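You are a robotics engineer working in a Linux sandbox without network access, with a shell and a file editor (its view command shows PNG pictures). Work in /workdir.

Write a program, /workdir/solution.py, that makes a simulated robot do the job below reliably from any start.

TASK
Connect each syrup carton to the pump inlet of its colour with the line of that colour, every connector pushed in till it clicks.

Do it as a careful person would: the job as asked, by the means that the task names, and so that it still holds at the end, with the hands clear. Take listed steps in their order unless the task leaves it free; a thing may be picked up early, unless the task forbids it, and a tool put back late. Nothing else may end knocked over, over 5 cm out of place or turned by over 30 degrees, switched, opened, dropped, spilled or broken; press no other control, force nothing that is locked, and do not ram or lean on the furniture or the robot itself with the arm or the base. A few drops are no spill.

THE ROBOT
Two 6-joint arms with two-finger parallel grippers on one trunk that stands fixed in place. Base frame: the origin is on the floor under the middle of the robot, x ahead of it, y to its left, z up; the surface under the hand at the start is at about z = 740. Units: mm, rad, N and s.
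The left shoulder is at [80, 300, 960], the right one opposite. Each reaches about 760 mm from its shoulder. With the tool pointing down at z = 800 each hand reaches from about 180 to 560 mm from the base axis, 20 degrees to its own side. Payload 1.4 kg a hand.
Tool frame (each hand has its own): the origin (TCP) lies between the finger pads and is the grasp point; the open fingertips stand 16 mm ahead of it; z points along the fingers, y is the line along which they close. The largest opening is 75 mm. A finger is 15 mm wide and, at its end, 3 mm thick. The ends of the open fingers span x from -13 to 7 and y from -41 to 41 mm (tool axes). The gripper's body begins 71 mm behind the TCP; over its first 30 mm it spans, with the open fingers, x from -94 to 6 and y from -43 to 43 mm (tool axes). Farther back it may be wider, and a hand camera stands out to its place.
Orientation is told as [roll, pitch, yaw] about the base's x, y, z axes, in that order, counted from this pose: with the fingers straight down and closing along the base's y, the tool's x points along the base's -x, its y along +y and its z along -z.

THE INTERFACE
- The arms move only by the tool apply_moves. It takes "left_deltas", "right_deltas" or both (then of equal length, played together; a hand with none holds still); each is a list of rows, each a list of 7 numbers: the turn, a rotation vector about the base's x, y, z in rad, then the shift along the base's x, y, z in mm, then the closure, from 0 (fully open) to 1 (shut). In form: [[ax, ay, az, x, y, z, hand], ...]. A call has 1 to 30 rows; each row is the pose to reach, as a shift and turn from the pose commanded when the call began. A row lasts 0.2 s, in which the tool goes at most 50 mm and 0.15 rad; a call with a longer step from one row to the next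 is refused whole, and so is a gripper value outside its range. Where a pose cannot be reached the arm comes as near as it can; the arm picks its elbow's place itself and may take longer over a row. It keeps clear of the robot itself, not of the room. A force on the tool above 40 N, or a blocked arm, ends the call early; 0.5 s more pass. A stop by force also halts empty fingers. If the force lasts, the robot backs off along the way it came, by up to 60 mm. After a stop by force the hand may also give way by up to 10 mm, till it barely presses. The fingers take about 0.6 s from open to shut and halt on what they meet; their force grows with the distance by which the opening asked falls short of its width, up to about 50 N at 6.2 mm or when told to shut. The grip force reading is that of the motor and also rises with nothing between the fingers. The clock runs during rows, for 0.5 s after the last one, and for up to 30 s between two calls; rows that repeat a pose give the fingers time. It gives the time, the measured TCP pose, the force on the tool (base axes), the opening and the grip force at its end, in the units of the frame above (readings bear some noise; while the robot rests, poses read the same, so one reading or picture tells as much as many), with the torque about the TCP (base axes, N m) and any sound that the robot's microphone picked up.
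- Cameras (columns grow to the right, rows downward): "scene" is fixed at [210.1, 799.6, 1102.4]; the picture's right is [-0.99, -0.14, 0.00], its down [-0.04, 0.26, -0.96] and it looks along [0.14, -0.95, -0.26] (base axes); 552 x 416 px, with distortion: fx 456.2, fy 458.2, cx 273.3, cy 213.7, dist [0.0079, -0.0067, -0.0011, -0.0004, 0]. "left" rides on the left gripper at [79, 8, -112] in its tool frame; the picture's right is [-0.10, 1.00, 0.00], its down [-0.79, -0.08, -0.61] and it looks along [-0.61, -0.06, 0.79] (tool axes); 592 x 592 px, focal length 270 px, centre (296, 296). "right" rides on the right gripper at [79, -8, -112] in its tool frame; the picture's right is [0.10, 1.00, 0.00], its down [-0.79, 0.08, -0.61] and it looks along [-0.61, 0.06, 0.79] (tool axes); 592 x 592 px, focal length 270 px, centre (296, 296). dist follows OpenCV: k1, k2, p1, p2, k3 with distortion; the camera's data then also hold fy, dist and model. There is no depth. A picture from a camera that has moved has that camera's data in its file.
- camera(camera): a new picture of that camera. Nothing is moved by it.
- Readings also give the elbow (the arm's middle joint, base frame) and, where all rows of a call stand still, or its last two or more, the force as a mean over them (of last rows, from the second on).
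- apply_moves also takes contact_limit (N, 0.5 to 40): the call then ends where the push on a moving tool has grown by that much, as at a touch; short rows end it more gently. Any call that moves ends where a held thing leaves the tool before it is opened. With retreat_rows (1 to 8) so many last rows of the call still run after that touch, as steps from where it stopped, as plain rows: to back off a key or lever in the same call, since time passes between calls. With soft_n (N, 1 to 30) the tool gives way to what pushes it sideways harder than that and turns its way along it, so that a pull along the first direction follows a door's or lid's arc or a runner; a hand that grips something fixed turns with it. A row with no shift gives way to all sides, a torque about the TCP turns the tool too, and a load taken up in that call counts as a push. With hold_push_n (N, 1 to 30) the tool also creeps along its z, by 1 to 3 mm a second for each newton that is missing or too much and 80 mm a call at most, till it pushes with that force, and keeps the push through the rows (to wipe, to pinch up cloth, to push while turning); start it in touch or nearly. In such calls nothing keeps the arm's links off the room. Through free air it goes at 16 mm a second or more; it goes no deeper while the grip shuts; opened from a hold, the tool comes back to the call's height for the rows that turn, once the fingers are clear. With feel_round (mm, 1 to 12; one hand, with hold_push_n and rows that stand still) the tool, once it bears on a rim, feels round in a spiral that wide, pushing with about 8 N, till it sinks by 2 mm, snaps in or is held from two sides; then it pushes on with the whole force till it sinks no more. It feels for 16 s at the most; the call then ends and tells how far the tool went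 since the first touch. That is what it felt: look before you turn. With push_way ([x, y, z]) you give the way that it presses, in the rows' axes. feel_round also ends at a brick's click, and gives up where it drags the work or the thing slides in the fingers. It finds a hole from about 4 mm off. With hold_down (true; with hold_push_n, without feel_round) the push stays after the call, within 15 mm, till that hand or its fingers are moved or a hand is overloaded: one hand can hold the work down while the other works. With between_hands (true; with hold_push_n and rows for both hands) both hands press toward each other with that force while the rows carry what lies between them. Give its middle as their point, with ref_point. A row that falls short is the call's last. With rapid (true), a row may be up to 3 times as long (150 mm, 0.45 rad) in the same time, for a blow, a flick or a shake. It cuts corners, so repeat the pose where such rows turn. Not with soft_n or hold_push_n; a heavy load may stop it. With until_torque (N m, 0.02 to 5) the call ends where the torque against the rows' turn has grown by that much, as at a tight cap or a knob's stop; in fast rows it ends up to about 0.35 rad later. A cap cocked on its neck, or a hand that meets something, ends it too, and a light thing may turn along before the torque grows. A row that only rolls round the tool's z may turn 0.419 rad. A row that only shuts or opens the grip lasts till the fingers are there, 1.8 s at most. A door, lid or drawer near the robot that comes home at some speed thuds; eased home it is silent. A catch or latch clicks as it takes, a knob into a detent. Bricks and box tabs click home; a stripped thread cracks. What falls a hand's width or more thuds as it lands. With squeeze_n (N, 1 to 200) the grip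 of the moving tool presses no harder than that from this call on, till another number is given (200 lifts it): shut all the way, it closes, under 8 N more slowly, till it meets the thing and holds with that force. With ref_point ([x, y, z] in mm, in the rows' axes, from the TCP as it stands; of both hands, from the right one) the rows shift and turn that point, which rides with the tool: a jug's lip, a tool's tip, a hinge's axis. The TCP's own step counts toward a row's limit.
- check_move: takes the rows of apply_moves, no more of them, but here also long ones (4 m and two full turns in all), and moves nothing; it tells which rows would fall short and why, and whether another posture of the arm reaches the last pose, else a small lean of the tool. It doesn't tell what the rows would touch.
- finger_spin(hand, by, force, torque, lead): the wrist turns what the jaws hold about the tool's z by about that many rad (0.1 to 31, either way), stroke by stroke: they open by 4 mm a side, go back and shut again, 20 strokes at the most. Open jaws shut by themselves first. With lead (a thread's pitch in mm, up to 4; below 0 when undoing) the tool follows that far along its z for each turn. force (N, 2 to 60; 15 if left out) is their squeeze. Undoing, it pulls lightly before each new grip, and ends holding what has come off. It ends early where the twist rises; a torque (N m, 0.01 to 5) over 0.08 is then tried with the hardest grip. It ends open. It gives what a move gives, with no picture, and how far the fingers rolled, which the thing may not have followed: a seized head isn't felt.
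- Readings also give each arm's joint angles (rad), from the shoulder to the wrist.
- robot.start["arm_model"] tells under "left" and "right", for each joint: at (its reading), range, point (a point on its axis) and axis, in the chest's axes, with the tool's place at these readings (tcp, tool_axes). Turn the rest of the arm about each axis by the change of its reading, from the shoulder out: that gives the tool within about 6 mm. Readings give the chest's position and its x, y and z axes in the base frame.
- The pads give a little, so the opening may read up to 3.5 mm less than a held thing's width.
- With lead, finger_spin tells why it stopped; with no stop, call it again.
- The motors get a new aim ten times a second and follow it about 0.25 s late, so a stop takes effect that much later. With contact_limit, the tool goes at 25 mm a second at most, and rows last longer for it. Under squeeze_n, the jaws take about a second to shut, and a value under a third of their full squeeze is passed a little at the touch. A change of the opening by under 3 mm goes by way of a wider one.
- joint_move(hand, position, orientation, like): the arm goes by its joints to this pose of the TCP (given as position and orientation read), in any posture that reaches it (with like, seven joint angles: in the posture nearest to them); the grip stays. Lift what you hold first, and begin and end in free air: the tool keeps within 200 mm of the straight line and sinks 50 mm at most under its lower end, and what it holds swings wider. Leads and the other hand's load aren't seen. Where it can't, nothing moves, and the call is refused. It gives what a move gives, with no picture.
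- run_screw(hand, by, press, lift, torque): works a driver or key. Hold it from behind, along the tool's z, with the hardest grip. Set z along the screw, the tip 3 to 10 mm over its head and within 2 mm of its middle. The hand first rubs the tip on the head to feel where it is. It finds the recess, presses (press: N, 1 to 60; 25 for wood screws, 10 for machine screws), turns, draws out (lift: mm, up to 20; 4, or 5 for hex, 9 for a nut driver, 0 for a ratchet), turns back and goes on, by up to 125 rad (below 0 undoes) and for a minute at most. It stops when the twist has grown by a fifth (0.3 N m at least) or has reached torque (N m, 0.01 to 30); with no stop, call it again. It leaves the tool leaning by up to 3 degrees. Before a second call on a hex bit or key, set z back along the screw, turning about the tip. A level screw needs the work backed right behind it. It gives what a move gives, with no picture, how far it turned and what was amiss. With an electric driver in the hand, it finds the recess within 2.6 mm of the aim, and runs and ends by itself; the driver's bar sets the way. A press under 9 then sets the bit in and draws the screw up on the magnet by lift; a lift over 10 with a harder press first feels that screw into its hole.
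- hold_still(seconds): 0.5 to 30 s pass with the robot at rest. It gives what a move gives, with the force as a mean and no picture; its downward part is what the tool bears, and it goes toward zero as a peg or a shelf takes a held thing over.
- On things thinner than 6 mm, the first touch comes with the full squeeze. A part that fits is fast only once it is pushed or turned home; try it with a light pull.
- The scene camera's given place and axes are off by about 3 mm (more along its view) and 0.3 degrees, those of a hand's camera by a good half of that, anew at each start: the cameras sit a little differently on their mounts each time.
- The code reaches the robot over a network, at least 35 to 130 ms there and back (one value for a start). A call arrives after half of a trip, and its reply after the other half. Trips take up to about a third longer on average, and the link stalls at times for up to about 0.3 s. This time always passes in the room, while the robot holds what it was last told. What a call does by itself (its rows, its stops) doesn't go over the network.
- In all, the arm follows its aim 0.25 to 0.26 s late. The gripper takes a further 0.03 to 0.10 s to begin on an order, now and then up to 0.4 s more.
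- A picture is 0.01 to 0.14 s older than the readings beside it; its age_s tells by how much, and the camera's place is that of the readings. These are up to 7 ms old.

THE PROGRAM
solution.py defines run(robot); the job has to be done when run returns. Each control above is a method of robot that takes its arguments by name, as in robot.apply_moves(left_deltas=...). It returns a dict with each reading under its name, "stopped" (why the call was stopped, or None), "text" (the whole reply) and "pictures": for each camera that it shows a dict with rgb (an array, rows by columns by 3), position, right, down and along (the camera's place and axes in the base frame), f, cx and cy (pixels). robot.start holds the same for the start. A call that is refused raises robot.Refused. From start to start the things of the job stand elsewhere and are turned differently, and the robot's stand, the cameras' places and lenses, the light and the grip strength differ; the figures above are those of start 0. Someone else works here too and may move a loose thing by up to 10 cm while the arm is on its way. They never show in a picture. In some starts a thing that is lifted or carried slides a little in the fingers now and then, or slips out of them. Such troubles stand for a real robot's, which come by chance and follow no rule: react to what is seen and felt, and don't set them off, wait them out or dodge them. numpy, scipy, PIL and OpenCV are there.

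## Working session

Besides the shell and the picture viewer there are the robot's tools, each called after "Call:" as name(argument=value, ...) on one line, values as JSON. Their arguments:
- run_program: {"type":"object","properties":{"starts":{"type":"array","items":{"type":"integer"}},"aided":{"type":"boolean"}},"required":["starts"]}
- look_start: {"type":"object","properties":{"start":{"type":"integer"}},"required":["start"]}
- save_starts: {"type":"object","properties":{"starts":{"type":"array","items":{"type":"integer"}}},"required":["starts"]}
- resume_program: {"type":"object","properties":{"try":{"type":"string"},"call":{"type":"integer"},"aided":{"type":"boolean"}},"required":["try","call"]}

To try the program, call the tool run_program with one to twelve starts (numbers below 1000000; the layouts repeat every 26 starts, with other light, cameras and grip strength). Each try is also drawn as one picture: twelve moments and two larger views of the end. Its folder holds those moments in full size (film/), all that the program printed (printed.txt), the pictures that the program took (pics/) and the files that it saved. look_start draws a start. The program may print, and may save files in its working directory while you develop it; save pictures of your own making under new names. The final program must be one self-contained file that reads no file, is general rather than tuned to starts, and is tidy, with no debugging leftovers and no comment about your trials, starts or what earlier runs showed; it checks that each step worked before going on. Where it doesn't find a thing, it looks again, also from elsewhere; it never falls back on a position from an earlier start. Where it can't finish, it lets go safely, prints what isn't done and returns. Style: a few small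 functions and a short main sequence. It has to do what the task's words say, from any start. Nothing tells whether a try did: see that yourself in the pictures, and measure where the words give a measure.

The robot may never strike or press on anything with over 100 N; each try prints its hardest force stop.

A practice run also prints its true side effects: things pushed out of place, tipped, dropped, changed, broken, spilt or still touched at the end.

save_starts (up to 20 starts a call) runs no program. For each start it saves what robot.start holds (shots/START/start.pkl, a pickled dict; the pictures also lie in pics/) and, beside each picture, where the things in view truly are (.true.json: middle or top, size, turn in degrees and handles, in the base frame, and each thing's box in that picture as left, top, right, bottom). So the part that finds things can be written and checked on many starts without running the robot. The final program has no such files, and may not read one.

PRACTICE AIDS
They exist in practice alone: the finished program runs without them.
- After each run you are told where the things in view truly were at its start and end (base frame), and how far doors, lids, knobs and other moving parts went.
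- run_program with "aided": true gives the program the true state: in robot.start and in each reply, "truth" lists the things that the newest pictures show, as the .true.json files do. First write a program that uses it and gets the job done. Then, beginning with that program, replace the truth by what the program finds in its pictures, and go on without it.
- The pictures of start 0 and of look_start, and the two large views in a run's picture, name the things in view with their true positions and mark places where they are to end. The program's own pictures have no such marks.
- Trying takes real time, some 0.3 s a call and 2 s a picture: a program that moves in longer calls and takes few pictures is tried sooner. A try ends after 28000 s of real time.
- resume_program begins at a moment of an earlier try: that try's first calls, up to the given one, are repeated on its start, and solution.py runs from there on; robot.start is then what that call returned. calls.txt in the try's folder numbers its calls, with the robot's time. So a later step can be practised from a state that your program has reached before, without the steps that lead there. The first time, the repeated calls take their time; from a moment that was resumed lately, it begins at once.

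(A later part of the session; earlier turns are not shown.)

```bash
cd /workdir; ls dev runs | head -100; wc -l dev/*.py
```

```text
dev:
ba0.py
base0.py
base1.py
build.sh
data.py
exp1.py
exp10.py
exp2.py
exp3.py
exp4.py
exp5.py
exp6.py
exp7.py
exp8.py
exp9.py
hook.py
kin.py
lay.py
mont.py
p1_see.py
p2_arm.py
p2_old.py
p3_job.py
sum.sh
t1.py
t10.py
t2.py
t3.py
t4.py
t5.py
t6.py
t7.py
t8.py
t9.py
tail.py
vis0.py
vis1.py

runs:
003_start0
004_start0
004_start13
004_start19
004_start20
004_start3
004_start9
005_start0
006_start0
007_start0
008_start0
009_start0
010_start0
011_start0
012_start0
013_start0
014_start0
015_start0
016_start0
017_start0
018_start0
018_start1
018_start3
    38 dev/ba0.py
    38 dev/base0.py
    62 dev/base1.py
    12 dev/data.py
    34 dev/exp1.py
    11 dev/exp10.py
    19 dev/exp2.py
    29 dev/exp3.py
    23 dev/exp4.py
    38 dev/exp5.py
    31 dev/exp6.py
    19 dev/exp7.py
    30 dev/exp8.py
    14 dev/exp9.py
    54 dev/hook.py
    22 dev/kin.py
    22 dev/lay.py
    24 dev/mont.py
   469 dev/p1_see.py
   151 dev/p2_arm.py
   104 dev/p2_old.py
   355 dev/p3_job.py
    13 dev/t1.py
    12 dev/t10.py
    22 dev/t2.py
    23 dev/t3.py
    42 dev/t4.py
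    25 dev/t5.py
    25 dev/t6.py
    15 dev/t7.py
    22 dev/t8.py
    17 dev/t9.py
     6 dev/tail.py
    34 dev/vis0.py
    78 dev/vis1.py
  1933 total
```

```bash
cd /workdir; cat dev/p1_see.py
```

```text
"""Connects each syrup carton to the pump inlet of its colour with the line of that colour."""
import re

import cv2
import numpy as np
from scipy.optimize import least_squares
from scipy.spatial.transform import Rotation

# Sizes of the things, in mm.
TABLE = 740.0
PORT_Z = TABLE + 50
DISC = 21.0                     # radius of the coloured disc round a port
FLAT = 8.5                      # half width of a connector's octagonal body
HALF = 15.0                     # half length of that body
TIP = 26.0                      # from the body's middle to the end of the metal tip
TAIL = 27.0                     # from the body's middle to the end of the hose ferrule

# Hue range, least saturation, and RGB weights that set the colour off from card and counter.
COLOURS = {
    'red': ((-14, 10), 0.45, (1.0, -1.85, 0.85)),
    'orange': ((12, 29.5), 0.5, (1.0, -1.5, 0.5)),
    'yellow': ((42, 62), 0.5, (-1.1, 2.1, -1.0)),
    'green': ((85, 145), 0.3, (-1.0, 1.0, 0.0)),
}
PORTS = [(colour, owner) for owner in ('pump', 'carton') for colour in COLOURS]
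DOWN = np.diag([-1.0, 1.0, -1.0])
UP = np.array([0.0, 0.0, 1.0])
ANGLES = np.arange(48) * np.pi / 24
CORNERS = np.array([[x, np.cos(a), np.sin(a)] for x in (-1, 1) for a in (np.arange(8) + 0.5) * np.pi / 4])
BODY = CORNERS * [HALF, FLAT * 1.08, FLAT * 1.08]
FERRULE = CORNERS * [(TAIL - HALF) / 2 + 3, 6.2, 6.2] - [(TAIL + HALF) / 2 + 3, 0, 0]
NOSE = CORNERS * [(TIP - HALF) / 2, 5.0, 5.0] + [(TIP + HALF) / 2, 0, 0]


# ---------------------------------------------------------------- geometry

def turn(vector):
    return Rotation.from_rotvec(vector).as_matrix()


def rotvec(matrix):
    return Rotation.from_matrix(matrix).as_rotvec()


def level(heading):
    return turn(UP * heading)


def wrap(angle):
    return (angle + np.pi) % (2 * np.pi) - np.pi


class Pose:
    """A place p and axes R."""

    def __init__(self, p, R):
        self.p, self.R = np.array(p, float), np.array(R, float)

    def __matmul__(self, other):
        return Pose(self.p + self.R @ other.p, self.R @ other.R)

    def __sub__(self, other):
        return np.r_[self.p - other.p, rotvec(self.R @ other.R.T)]

    def __add__(self, twist):
        return Pose(self.p + twist[:3], turn(twist[3:]) @ self.R)

    def inverse(self):
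        return Pose(-self.R.T @ self.p, self.R.T)

    def shifted(self, shift):
        return Pose(self.p + shift, self.R)

    def points(self, local):
        return np.asarray(local) @ self.R.T + self.p

    @property
    def heading(self):
        """Direction of the x axis over the counter."""
        return np.arctan2(-self.R[0, 1], self.R[1, 1]) if abs(self.R[2, 0]) > 0.95 else np.arctan2(self.R[1, 0], self.R[0, 0])


def camera_pose(picture):
    axes = np.array([picture['right'], picture['down'], picture['along']]).T
    return Pose(picture['position'], Rotation.from_matrix(axes).as_matrix())


# ---------------------------------------------------------------- pictures

def hue_sat_value(rgb):
    hsv = cv2.cvtColor(np.asarray(rgb, np.float32).reshape(1, -1, 3), cv2.COLOR_RGB2HSV).reshape(np.shape(rgb))
    return (hsv[..., 0] + 60) % 360 - 60, hsv[..., 1], hsv[..., 2]


def has_colour(rgb, colour):
    hue, sat, value = hue_sat_value(rgb)
    (low, high), least, _ = COLOURS[colour]
    if colour == 'orange':
        high = np.where(sat > 0.7, 38, high)
    return (hue > low) & (hue < high) & (sat > least) & (value > 0.08)


class View:
    """A hand camera's picture, white-balanced on the counter, and the place it was taken from."""

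    def __init__(self, picture, pose, white=None):
        self.pose, self.f = pose, picture['f']
        self.centre = np.array([picture['cx'], picture['cy']]) - 0.5
        self.image = cv2.GaussianBlur(picture['rgb'].astype(np.float32), (0, 0), 0.6)
        self.white = self.counter_colour() if white is None else white
        self.image = (self.image / self.white).astype(np.float32)

    def counter_colour(self):
        grid = np.stack(np.meshgrid(np.arange(270, 470, 6.0), np.arange(-250, 250, 6.0), [TABLE]), -1)
        rgb = self.at(grid.reshape(-1, 3))
        rgb = rgb[(rgb.min(1) > 0.5 * rgb.max(1)) & (rgb.min(1) > 40) & (rgb.max(1) < 248)]
        if len(rgb) < 20:
            return np.full(3, 200.0)
        return np.median(rgb[rgb.sum(1) >= np.median(rgb.sum(1))], 0)

    def project(self, points):
        local = (np.asarray(points) - self.pose.p) @ self.pose.R
        return local[..., :2] / np.maximum(local[..., 2:], 1) * self.f + self.centre

    def rays(self, pixels):
        """Sight lines in the camera's axes, scaled to unit depth."""
        pixels = np.asarray(pixels, float)
        return np.concatenate([(pixels - self.centre) / self.f, np.ones(pixels.shape[:-1] + (1,))], -1)

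    def hit(self, pixels, point, normal):
        """Where the pixels' sight lines meet a plane."""
        rays = self.rays(pixels) @ self.pose.R.T
        return self.pose.p + rays * (((point - self.pose.p) @ normal) / (rays @ normal))[..., None]

    def depth(self, points):
        return (np.asarray(points) - self.pose.p) @ self.pose.R[:, 2]

    def sample(self, pixels):
        pixels = np.asarray(pixels, np.float32)
        grid = pixels.reshape(-1, pixels.shape[-2] if pixels.ndim > 2 else 1, 2)
        return cv2.remap(self.image, grid, None, cv2.INTER_LINEAR).reshape(pixels.shape[:-1] + (3,))

    def at(self, points):
        return self.sample(self.project(points))

    def edges(self, pixels, normals, reach, colour):
        """Where the colour ends along each outward normal: the pixels, which were found, and what lies beyond."""
        steps = np.arange(-reach - 3, reach + 3.01, 0.5)
        rgb = self.sample(pixels[:, None] + normals[:, None] * steps[:, None])
        score, inside = rgb @ np.array(COLOURS[colour][2]), has_colour(rgb, colour)
        drop = score[:, 4:-8] + score[:, 5:-7] - score[:, 7:-5] - score[:, 8:-4]
        ends = inside[:, 1:-11] & ~inside[:, 12:]
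        row, best = np.arange(len(pixels)), np.clip(np.argmax(drop * ends, 1), 2, drop.shape[1] - 3)
        near = np.maximum(np.stack([drop[row, best + k] for k in range(-2, 3)], 1), 0)
        found = ends[row, best] & (near[:, 2] >= 0.95 * near.max(1)) & (near[:, 2] > 0.02)
        weight = np.maximum(near - 0.5 * near[:, 2:3], 0) + 1e-9
        offset = steps[best + 6] + 0.5 * (weight @ np.arange(-2, 3)) / weight.sum(1)
        return pixels + normals * offset[:, None], found, rgb[row, best + 12]


def ring(port, radius):
    return port.points(np.stack([0 * ANGLES, np.cos(ANGLES), np.sin(ANGLES)], 1) * np.reshape(radius, (-1, 1)))


def hole_candidates(view, face):
    """Points on the plane x = face that look like a colourless spot in a coloured ring."""
    y, z = np.meshgrid(np.arange(-560, 560, 1.0), np.arange(PORT_Z - 60, PORT_Z + 60, 1.0))
    points = np.stack([np.full_like(y, face), y, z], -1)
    flat = view.at(points)
    chroma = flat.max(2) - flat.min(2)
    core, soft = cv2.GaussianBlur(chroma, (0, 0), 1.2), cv2.GaussianBlur(chroma, (0, 0), 1.8)
    shifts = np.round(11 * np.stack([np.sin(ANGLES[::4]), np.cos(ANGLES[::4])], 1)).astype(int)
    around = np.sort([np.roll(soft, tuple(shift), (0, 1)) for shift in shifts], 0)[2]
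    score = (around - core) / (around + 0.05)
    return points[(score == cv2.dilate(score, np.ones((15, 15)))) & (score > 0.25) & (around > 0.1)]


def fit_disc(view, port, colour, reach=8):
    """Fits an ellipse to the rim of a port's disc; gives the sight lines to its middle and rim, or None."""
    def radius(shape, angle):
        return shape[2] + shape[3] * np.cos(2 * angle) + shape[4] * np.sin(2 * angle)

    def misfit(shape):
        offset = rim - shape[:2]
        return np.r_[np.hypot(*offset.T) - radius(shape, np.arctan2(offset[:, 1], offset[:, 0])),
                     0.3 * shape[3:], 0.05 * shape[:2]]

    shape = np.array([0, 0, DISC, 0, 0.0])
    for search, tolerance in ((reach, 0.8), (3, 0.3)):
        middle = Pose(port.points([0, *shape[:2]]), port.R)
        pixels = view.project(ring(middle, radius(shape, ANGLES)))
        normals = view.project(ring(middle, radius(shape, ANGLES) + 1)) - pixels
        scale = np.linalg.norm(normals, axis=1)
        pixels, found, beyond = view.edges(pixels, normals / scale[:, None], max(2, round(search * scale.mean())), colour)
        found &= beyond.max(1) > 0.17
        if found.sum() < 20:
            return None
        rim = port.inverse().points(view.hit(pixels[found], port.p, port.R[:, 0]))[:, 1:]
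        shape = least_squares(misfit, shape, loss='cauchy', f_scale=tolerance).x
    good = np.abs(misfit(shape)[:-4]) * scale.mean() < 0.6
    if good.sum() < 26 or not 14 < shape[2] < 30 or np.hypot(*shape[3:]) > 0.2 * shape[2]:
        return None
    middle = port.points([0, *shape[:2]])
    owner = 'pump' if np.median(hue_sat_value(beyond[found])[1]) < 0.25 else 'carton'
    return {'key': (colour, owner), 'middle': view.rays(view.project(middle)), 'rim': view.rays(pixels[found][good]),
            'place': view.pose.p + (middle - view.pose.p) * DISC / shape[2], 'offset': np.hypot(*shape[:2])}


def find_discs(view, face):
    """The free ports in a picture, at most one for each colour and owner."""
    discs = {}
    for point in hole_candidates(view, face):
        port = Pose(point, np.eye(3))
        around, hole = view.at(ring(port, 11)), view.at(point)
        for colour in COLOURS:
            if has_colour(around, colour).mean() < 0.65 or hole.max() > 0.9 * np.median(around.max(1)):
                continue
            disc = fit_disc(view, port, colour)
            if disc and disc['offset'] < 2.5 and len(disc['rim']) > len(discs.get(disc['key'], {'rim': []})['rim']):
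                discs[disc['key']] = disc
    return list(discs.values())


def outline(view, connector):
    """Points on the visible outline of a connector's body, in its own axes, and their normals in the picture."""
    pixels = view.project(connector.points(BODY))
    hull = cv2.convexHull(pixels.astype(np.float32), returnPoints=False)[:, 0]
    points, normals = [], []
    for a, b in zip(hull, np.roll(hull, -1)):
        side = pixels[b] - pixels[a]
        length = np.linalg.norm(side)
        shares = np.arange(0.5, min(12, int(length / 2.5))) / max(1, min(12, int(length / 2.5)))
        points += [BODY[a] + (BODY[b] - BODY[a]) * (0.1 + 0.8 * share) for share in shares]
        normals += [np.array([side[1], -side[0]]) / (length + 1e-9)] * len(shares)
    if not points:
        return np.zeros((0, 3)), np.zeros((0, 2))
    nearer = FERRULE if (view.pose.p - connector.p) @ connector.R[:, 0] < 0 else NOSE
    cover = cv2.convexHull(view.project(connector.points(nearer)).astype(np.float32))
    clear = [cv2.pointPolygonTest(cover, (float(u), float(v)), False) < 0 for u, v in view.project(connector.points(points))]
    return np.array(points)[clear], np.array(normals)[clear]


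def fit_connector(views, colour, guess, spread, reaches=(5, 2.5, 1.5), darkest=0.0):
    """Fits a connector's pose to its outline; spread is the guess's doubt along and about its own axes.

    Gives the pose and the share of the outline that agrees with it."""
    def moved(change):
        return guess @ Pose(change[:3], turn(change[3:]))

    def misfit(change):
        pose = moved(change)
        return np.concatenate([((view.project(pose.points(points)) - pixels) * normals).sum(1) / 0.7
                               for view, points, pixels, normals in seen])

    def cost(change):
        error = misfit(change)
        return np.r_[np.sign(error) * soft * np.sqrt(np.log1p((error / soft) ** 2)), change / spread]

    change = np.zeros(6)
    for reach in reaches:
        pose, seen, total = moved(change), [], 0
        for view in views:
            points, normals = outline(view, pose)
            if len(points):
                search = max(2, round(reach * view.f / max(view.depth(pose.p), 40)))
                pixels, found, beyond = view.edges(view.project(pose.points(points)), normals, search, colour)
                found &= beyond.max(1) > darkest
                seen.append((view, points[found], pixels[found], normals[found]))
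                total += len(points)
        if sum(len(part[1]) for part in seen) < 8:
            return pose, 0.0
        soft = max(0.8, 0.6 * reach)
        change = least_squares(cost, change, x_scale=spread).x
    return moved(change), (np.abs(misfit(change)) < 1.5).sum() / total


def hose_behind(view, connector, colour):
    """How much more a hose shows behind the ferrule than ahead of the tip, from -1 to 1."""
    def share(sign):
        spots = [[[sign * x, y, 0] for y in (-3, 0, 3)] for x in (TAIL + 3, TAIL + 6, TAIL + 9)]
        return has_colour(view.at(connector.points(spots)), colour).any(1).mean()
    return share(-1) - share(1)


def shape_score(view, connector, colour):
    """How well a connector so placed explains the colour's patch."""
    points, normals = outline(view, connector)
    if len(points) < 4:
        return 0.0
    pixels, margin = view.project(connector.points(points)), 2.5 * view.f / view.depth(connector.p)
    inner, outer = view.sample(pixels - normals * margin), view.sample(pixels + normals * margin)
    ferrule = view.at(connector.points([[-HALF - 7, 0, 3], [-HALF - 9, 0, 3]]))
    return (has_colour(inner, colour).mean() - has_colour(outer, colour).mean()
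            - 0.1 * has_colour(ferrule, colour).mean() + 0.15 * hose_behind(view, connector, colour))


def find_connectors(view, colour, face):
    """The connectors of a colour that lie on the counter short of x = face, as (pose, quality)."""
    mask = cv2.morphologyEx(has_colour(view.image, colour).astype(np.uint8), cv2.MORPH_CLOSE, np.ones((3, 3)))
    width = cv2.GaussianBlur(cv2.distanceTransform(np.pad(mask, 1), cv2.DIST_L2, 5)[1:-1, 1:-1], (0, 0), 1.0)
    rows, columns = np.nonzero((width == cv2.dilate(width, np.ones((7, 7)))) & (width > 2.2))
    places = view.hit(np.stack([columns, rows], 1), UP * (TABLE + FLAT), UP)
    depths = view.depth(places)
    radii = width[rows, columns] * depths / view.f
    found = []
    for k in np.argsort(-radii):
        if not (5 < radii[k] < 14 and 50 < depths[k] < 520 and 150 < places[k, 0] < face - 5):
            continue
        if any(np.linalg.norm(places[k] - pose.p) < 16 for pose, _ in found):
            continue
        guesses = [Pose(places[k], level(a)) @ Pose([along, 0, 0], np.eye(3)) for a in ANGLES[::2] for along in (-5, 0, 5)]
        guess = max(guesses, key=lambda pose: shape_score(view, pose, colour))
        pose, quality = fit_connector([view], colour, guess, np.array([6, 6, 1.0, 0.1, 0.04, 0.3]))
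        if hose_behind(view, pose, colour) < 0:
            pose = Pose(pose.p, pose.R @ level(np.pi))
        if quality > 0.5 and all(np.linalg.norm(pose.p - other.p) > 14 for other, _ in found):
            found.append((pose, quality))
    return found


# ---------------------------------------------------------------- arm model and map of the ports

JOINTS = [0, 1, 3, 4, 5, 6]
FAULTS = 21


class Chain:
    """An arm's kinematics, from the model that the robot gives."""

    def __init__(self, start, side):
        model, chest = start['arm_model'][side], np.array(start['chest position'])
        self.home = np.array(model['at'])[JOINTS]
        self.limits = np.array(model['range'])[JOINTS]
        self.limits[2, 0] = 0.45    # keeps the elbow bent
        self.pivots = np.array(model['point'])[JOINTS] + chest
        axes = np.array(model['axis'])[JOINTS]
        self.axes = axes / np.linalg.norm(axes, axis=1)[:, None]
        self.tool = Pose(model['tcp'] + chest, Rotation.from_matrix(np.array(model['tool_axes']).T).as_matrix())

    def forward(self, joints):
        """The tool's pose and the Jacobian."""
        link, pivots, axes = Pose(np.zeros(3), np.eye(3)), [], []
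        for pivot, axis, R in zip(self.pivots, self.axes, turn(self.axes * (joints - self.home)[:, None])):
            pivots.append(link.points(pivot))
            axes.append(link.R @ axis)
            link = link @ Pose(pivot - R @ pivot, R)
        tool = link @ self.tool
        return tool, np.vstack([np.cross(axes, tool.p - np.array(pivots)).T, np.transpose(axes)])

    def solve(self, pose, joints):
        for _ in range(40):
            tool, jacobian = self.forward(joints)
            step = np.linalg.lstsq(jacobian, pose - tool, rcond=None)[0]
            joints = joints + step / max(1.0, np.abs(step).max() / 0.3)
            if np.abs(step).max() < 1e-5:
                break
        return joints

    def faults(self, joints):
        """How the tool is displaced by a typical amount of each fault: joint offsets, sag, base and camera mount."""
        tool, jacobian = self.forward(joints)
        zero, unit = np.zeros((3, 3)), np.eye(3)
        return np.hstack([0.035 * jacobian, (jacobian * jacobian[2] / 400 * 0.02)[:, 1:4],
                          7 * np.vstack([unit, zero]), 0.012 * np.vstack([np.cross(unit, tool.p - self.pivots[0]).T, unit]),
                          2 * np.vstack([tool.R, zero]), 0.004 * np.vstack([zero, tool.R])])


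class Map:
    """A Kalman filter over both arms' faults and each port's x, y and heading."""

    JITTER = np.array([0.6, 0.6, 0.6, 0.003, 0.003, 0.003])

    def __init__(self):
        size = 2 * FAULTS + 3 * len(PORTS)
        self.mean, self.cov, self.sightings = np.zeros(size), np.eye(size), dict.fromkeys(PORTS, 0)
        self.plugged = set()
        for key in PORTS:
            self.loosen(key, 80)
        inlets = [self.slot(key).start for key in PORTS if key[1] == 'pump']
        self.cov[np.ix_(inlets, inlets)] = 80.0 ** 2 + 0.01 * np.eye(len(inlets))

    @staticmethod
    def slot(key):
        if key in PORTS:
            return slice(2 * FAULTS + 3 * PORTS.index(key), 2 * FAULTS + 3 * PORTS.index(key) + 3)
        return slice(0, FAULTS) if key == 'left' else slice(FAULTS, 2 * FAULTS)

    def loosen(self, key, doubt):
        """Allows for a port having moved by about so many mm."""
        slot = self.slot(key)
        self.cov[slot], self.cov[:, slot] = 0, 0
        self.cov[slot, slot] = np.diag([doubt, doubt, 0.1 if key[1] == 'carton' else 1e-4]) ** 2

    def port(self, key, state=None):
        """A port's mouth, with its x axis pointing inward."""
        x, y, heading = (self.mean if state is None else state)[self.slot(key)]
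        return Pose([x, y, PORT_Z], level(heading))

    def face(self):
        """The x of the pump's front."""
        return self.port(PORTS[0]).p[0] if any(self.sightings[key] for key in PORTS[:4]) else 505.0

    def misfit(self, disc, camera, port):
        """The errors of a disc's middle and of its rim, in units of their noise."""
        local = camera.inverse() @ port
        middle, rim = disc['middle'], disc['rim']
        reach = local.p @ local.R[:, 0]
        spokes = rim * (reach / (rim @ local.R[:, 0]))[:, None] - middle * reach / (middle @ local.R[:, 0])
        return np.r_[(local.p[:2] / local.p[2] - middle[:2]) / 0.0012,
                     (np.linalg.norm(spokes, axis=1) - DISC) / local.p[2] / 0.003]

    def update(self, side, faults, tool, mount, discs):
        """Learns from the discs seen with the tool read at that pose; gives the camera's true pose."""
        for disc in discs:
            if not self.sightings[disc['key']]:
                inlet = disc['key'][1] == 'pump'
                if inlet and not any(self.sightings[key] for key in PORTS[:4]):
                    self.mean[[self.slot(key).start for key in PORTS[:4]]] = disc['place'][0]
                self.mean[self.slot(disc['key'])][inlet:2] = disc['place'][inlet:2]
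            self.sightings[disc['key']] += 1
        size = len(self.mean)
        to_twist = np.zeros((6, size + 6))
        to_twist[:, self.slot(side)], to_twist[:, size:] = faults, np.diag(self.JITTER)
        prior, weight = np.r_[self.mean, np.zeros(6)], np.eye(size + 6)
        weight[:size, :size] = np.linalg.inv(self.cov)
        state = prior.copy()
        for _ in range(4):
            normal, gradient = weight.copy(), weight @ (state - prior)
            for disc in discs:
                error, slope = self.linearise(disc, tool, mount, to_twist, state)
                normal += slope.T @ slope
                gradient += slope.T @ error
            state -= np.linalg.solve(normal, gradient)
        self.mean, self.cov = state[:size], np.linalg.inv(normal)[:size, :size]
        return (tool + to_twist @ state) @ mount

    def linearise(self, disc, tool, mount, to_twist, state):
        def error(values):
            return self.misfit(disc, (tool + values[:6]) @ mount, Pose([*values[6:8], PORT_Z], level(values[8])))

        lift = np.vstack([to_twist, np.eye(len(state))[self.slot(disc['key'])]])
        values = lift @ state
        base = error(values)
        return base, np.transpose([(error(values + step) - base) / 1e-4 for step in 1e-4 * np.eye(9)]) @ lift

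    def surprise(self, disc, side, faults, tool, mount):
        """By how many standard deviations a disc is off its expected place in the picture."""
        size = len(self.mean)
        to_twist = np.zeros((6, size))
        to_twist[:, self.slot(side)] = faults
        error, slope = self.linearise(disc, tool, mount, to_twist, self.mean)
        error, slope = np.r_[error[:2], error[2:].mean()], np.vstack([slope[:2], slope[2:].mean(0)])
        doubt = slope @ self.cov @ slope.T + np.diag([16.0, 16.0, 0.2])
        return np.sqrt(error @ np.linalg.solve(doubt, error))

    def observe(self, side, faults, tool, mount, discs):
        """Sorts out false discs and notices moved cartons, then updates."""
        kept, calibrated = [], np.trace(self.cov[self.slot(side), self.slot(side)]) < 18
        for disc in discs:
            key = disc['key']
            if key in self.plugged or abs(disc['place'][2] - PORT_Z) > (12 if calibrated else 45):
                continue
            if self.sightings[key] and self.surprise(disc, side, faults, tool, mount) > 4:
                if key[1] == 'pump':
                    continue
                self.sightings[key] = 0
                self.loosen(key, 80)
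            kept.append(disc)
        return self.update(side, faults, tool, mount, kept)
```

```bash
cd /workdir; cat dev/p2_arm.py; cat dev/hook.py dev/tail.py dev/build.sh dev/sum.sh
```

```text
# ---------------------------------------------------------------- the arms

TILT = np.radians(48)           # the hand leans forward: its body clears the cartons, its camera the counter
STIFFNESS = np.array([80, 80, 80, 10, 10, 10]) * 1e3    # of each joint, N mm per rad
FRICTION = np.array([9, 28, 20, 19, 19, 14]) * 1e-3     # by how much a moving joint trails its command, rad


class Setback(Exception):
    """A step did not work."""


def hand_axes(heading, tilt=TILT):
    return level(heading) @ turn([0, -tilt, 0]) @ DOWN


def read_pose(reply, side):
    axes = Rotation.from_euler('xyz', reply[side + '_orientation']).as_matrix() @ DOWN
    return Pose(reply[side + '_position'], axes)


def between(start, end, step=40.0, swing=0.12):
    """Evenly spaced poses after start, up to end."""
    twist = end - start
    count = int(max(1, np.ceil(np.linalg.norm(twist[:3]) / step), np.ceil(np.linalg.norm(twist[3:]) / swing)))
    return [start + twist * k / count for k in range(1, count + 1)]


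class Arm:
    """One arm, moved and read in the frame of the map."""

    def __init__(self, robot, side, world):
        self.robot, self.side, self.world = robot, side, world
        self.sign = 1 if side == 'left' else -1
        self.chain, self.reply = Chain(robot.start, side), robot.start
        self.aim = read_pose(robot.start, side)
        self.mount = self.aim.inverse() @ camera_pose(robot.start['pictures'][side])
        self.lag, self.way = np.array([-FRICTION, FRICTION]), np.zeros(6)
        self.closure, self.white, self.clicked = 0.0, None, False
        self.held, self.colour = None, None     # pose in the tool's axes and colour of the connector in the hand

    def reading(self, name):
        return np.array(self.reply[f'{self.side}_{name}'])

    @property
    def joints(self):
        return self.reading('joint angles')[JOINTS]

    def error(self, joints):
        return self.chain.faults(joints) @ self.world.mean[self.world.slot(self.side)]

    @property
    def pose(self):
        return self.chain.forward(self.joints)[0] + self.error(self.joints)

    def joints_for(self, pose, near=None):
        joints = self.joints if near is None else near
        for _ in range(3):
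            joints = self.chain.solve(pose + -self.error(joints), joints)
        return joints

    def room(self, pose):
        """How far, in rad, the joints stay from their stops at a pose; below zero if it is out of reach."""
        joints = self.chain.home
        for point in between(self.chain.tool, pose, 120, 0.4):
            joints = self.chain.solve(point, joints)
        joints = self.joints_for(pose, joints)
        if np.linalg.norm(self.chain.forward(joints)[0] + self.error(joints) - pose) > 1:
            return -1.0
        return min((joints - self.chain.limits[:, 0]).min(), (self.chain.limits[:, 1] - joints).min())

    def send(self, commands, **options):
        """Commands the joint angles row by row; gives False if the robot stopped early."""
        aims = []
        for joints in commands:
            aims += between(aims[-1] if aims else self.aim, self.chain.forward(joints)[0], 48, 0.145)
        for first in range(0, len(aims), 30):
            rows = [[*map(float, np.roll(aim - self.aim, 3)), self.closure] for aim in aims[first:first + 30]]
            self.reply = self.robot.apply_moves(**{self.side + '_deltas': rows}, **options)
            self.clicked |= bool(re.search(r'heard:.*(snap|click)', self.reply['text']))
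            self.aim = read_pose(self.reply, self.side) if self.reply['stopped'] else aims[first:first + 30][-1]
            if self.held and self.reading('opening') < 10:
                raise Setback(f'the {self.colour} connector slipped out of the {self.side} hand')
            if self.reply['stopped']:
                return False
        return True

    def trail(self, way):
        """By how much the joints trail their command while each moves that way, from -1 to 1."""
        return self.lag.mean(0) + way * (self.lag[1] - self.lag[0]) / 2

    def lean(self, force, point):
        """The change of command by which a point of the tool presses with that force."""
        tool, jacobian = self.chain.forward(self.joints)
        return jacobian.T @ np.r_[force, np.cross(tool.R @ point, force)] / STIFFNESS

    def follow(self, path, learn=True):
        """Leads the joints along a path, making up for their friction, and learns that friction."""
        commands, runs, last = [], np.zeros(6), self.joints
        for joints in path:
            step, last = joints - last, joints
            self.way = np.clip(self.way + step / 0.002, -1, 1)
            runs = np.where(runs * step < 0, step, runs + step)
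            commands.append(joints + self.trail(self.way))
        arrived = self.send(commands + commands[-1:])
        if arrived and learn:
            for joint in np.nonzero(np.abs(runs) > 0.012)[0]:
                self.lag[int(runs[joint] > 0), joint] += 0.6 * np.clip(last[joint] - self.joints[joint], -0.015, 0.015)
            self.lag = np.clip(self.lag, [-2.2 * FRICTION, 0 * FRICTION], [0 * FRICTION, 2.2 * FRICTION])
        return arrived

    def route(self, *poses, step=40.0):
        path, start = [self.joints], self.pose
        for pose in poses:
            for point in between(start, pose, step):
                path.append(self.joints_for(point, path[-1]))
            start = pose
        return path[1:]

    def go(self, *poses, step=40.0, learn=True):
        return self.follow(self.route(*poses, step=step), learn)

    def settle(self, pose, onward, tolerance=2.0):
        """Comes to rest close to a pose, by short run-ups of all joints in the onward direction."""
        joints = self.joints_for(pose)
        run_up = 0.02 * np.sign(self.joints_for(pose.shifted(onward), joints) - joints)
        path = self.route(pose)[:-1]
        for _ in range(3):
            self.follow(path + [joints - run_up, joints - run_up, joints - run_up / 2, joints])
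            log('   settle', dg(self.pose - pose))  #D
            if np.linalg.norm(self.pose.p - pose.p) < tolerance:
                break
            path = []

    def grip(self, opening):
        self.closure = float(np.clip(1 - opening / 75, 0, 1))
        self.reply = self.robot.apply_moves(**{self.side + '_deltas': [[0, 0, 0, 0, 0, 0, self.closure]] * 2})

    def look(self):
        """Takes a picture, improves the map with the ports in it, and gives it as a View."""
        picture = self.robot.camera(camera=self.side)['pictures'][self.side]
        tool, joints = self.chain.forward(self.joints)[0], self.joints
        view = View(picture, self.pose @ self.mount, self.white)
        if self.white is None:
            self.white = view.white
        view.discs = find_discs(view, self.world.face())
        view.pose = self.world.observe(self.side, self.chain.faults(joints), tool, self.mount, view.discs)
        view.tool = view.pose @ self.mount.inverse()
        seen(self, view, picture)  #D
        return view


# ---- dev hooks
import pickle, time
np.set_printoptions(precision=1,suppress=True,linewidth=220)
LOG=[]; OUT=open('dev.txt','w')
def log(*a): print(f'[{Rec.n}]',*a,file=OUT,flush=True)
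class Rec:
    n=0
    def __init__(s,robot):
        s.robot=robot; s.start=robot.start; s.Refused=robot.Refused; s.truth=robot.start.get('truth'); LOG.append((0,'start',{},{k:v for k,v in robot.start.items() if k!='pictures'}))
    def __getattr__(s,name):
        def call(**kw):
            Rec.n+=1
            r=getattr(s.robot,name)(**kw)
            if r.get('truth'): s.truth=r['truth']
            LOG.append((Rec.n,name,kw,{k:v for k,v in r.items() if k!='pictures'}))
            extra=[l for l in r['text'].split('\n') if not l.startswith(('t:','left_','right_','chest','left joints','right joints','truth','stops so far','stopped in'))]
            if name!='camera' and name!='check_move' and (extra or r['stopped']): log('  >>',name,r['stopped'],extra)
            return r
        return call
def dump(): pickle.dump(LOG,open('log.pkl','wb'))
def dg(t): return np.r_[t[:3],np.degrees(t[3:])]
def state(arm): return f"t={arm.reply['t']:.0f} p={arm.pose.p} F={arm.reading('contact_force')} op={arm.reading('opening')}"
def tru(robot,name): return [(t['centre'],t['yaw']-90,t['tilt']) for t in (robot.truth or []) if t['name']==name]
def _mod():
    import sys,types; m=types.ModuleType(Pose.__module__); m.__dict__.update(globals()); sys.modules[Pose.__module__]=m
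def save(name,arms,**more):
    _mod(); rb=arms[0].robot
    for a in arms: a.robot=None; a.reply={k:v for k,v in a.reply.items() if k!='pictures'}
    pickle.dump(dict(n=Rec.n,arms=arms,**more),open(name+'.pkl','wb')); log('saved',name)
    for a in arms: a.robot=rb
def load(path,robot):
    _mod(); d=pickle.load(open(path,'rb'))
    for a in d['arms']: a.robot=robot
    return d
VIEWS=[]
def seen(arm,view,picture):
    VIEWS.append(dict(n=Rec.n,side=arm.side,rgb=picture['rgb'],f=picture['f'],cx=picture['cx'],cy=picture['cy'],p=view.pose.p,R=view.pose.R,tp=view.tool.p,tR=view.tool.R,white=view.white,truth=arm.robot.truth,opening=float(arm.reading('opening')),face=arm.world.face(),held=None if getattr(arm,'held',None) is None else (arm.held.p,arm.held.R),colour=getattr(arm,'colour',None)))
    cv2.imwrite(f'v{Rec.n:03d}.jpg',picture['rgb'][...,::-1],[1,92]) if False else None
_dump=dump
def dump():
    _dump()
    for v in VIEWS: v['rgb']=cv2.imencode('.png',v['rgb'])[1]
    pickle.dump(VIEWS,open('views.pkl','wb'))
def rewind(run,state,call,robot):
    d=load(f'/workdir/runs/{run}/{state}.pkl',robot); L=pickle.load(open(f'/workdir/runs/{run}/log.pkl','rb'))
    for a in d['arms']:
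        s=a.side; a.aim=read_pose(L[0][3],s)
        for n,name,kw,r in L[1:call+1]:
            if name=='apply_moves' and s+'_deltas' in kw:
                a.aim=read_pose(r,s) if r['stopped'] else a.aim+np.roll(np.array(kw[s+'_deltas'][-1][:6]),3); a.closure=kw[s+'_deltas'][-1][6]
            if name=='apply_moves': a.reply=r
    return d['arms']
_run=run
def run(robot):
    try: _run(robot)
    except Exception:
        import traceback; log(traceback.format_exc()); raise
    finally: dump()
#!/bin/bash
# usage: build.sh part...   (always p1,p2 first)
cd /workdir; cat dev/p1_see.py dev/p2_arm.py > solution.py; for f in "$@"; do cat dev/$f.py >> solution.py; done; python3 -m py_compile solution.py && rm -rf __pycache__
#!/bin/bash
# short summary of runs: sum.sh 018
cd /workdir; for d in runs/$1_*; do echo "== $d plugged=$(grep -c PLUGGED $d/dev.txt) laps=$(grep -c ' laps' $d/dev.txt) fetch=$(grep -c '] fetch' $d/dev.txt) last=$(tail -1 $d/dev.txt | cut -c1-6)"; grep -E "MISS|SETBACK|Error|Setback|>>" $d/dev.txt | grep -v "None \['heard: snap'\]" | cut -c1-${2:-150} | head -${3:-8}; done
```

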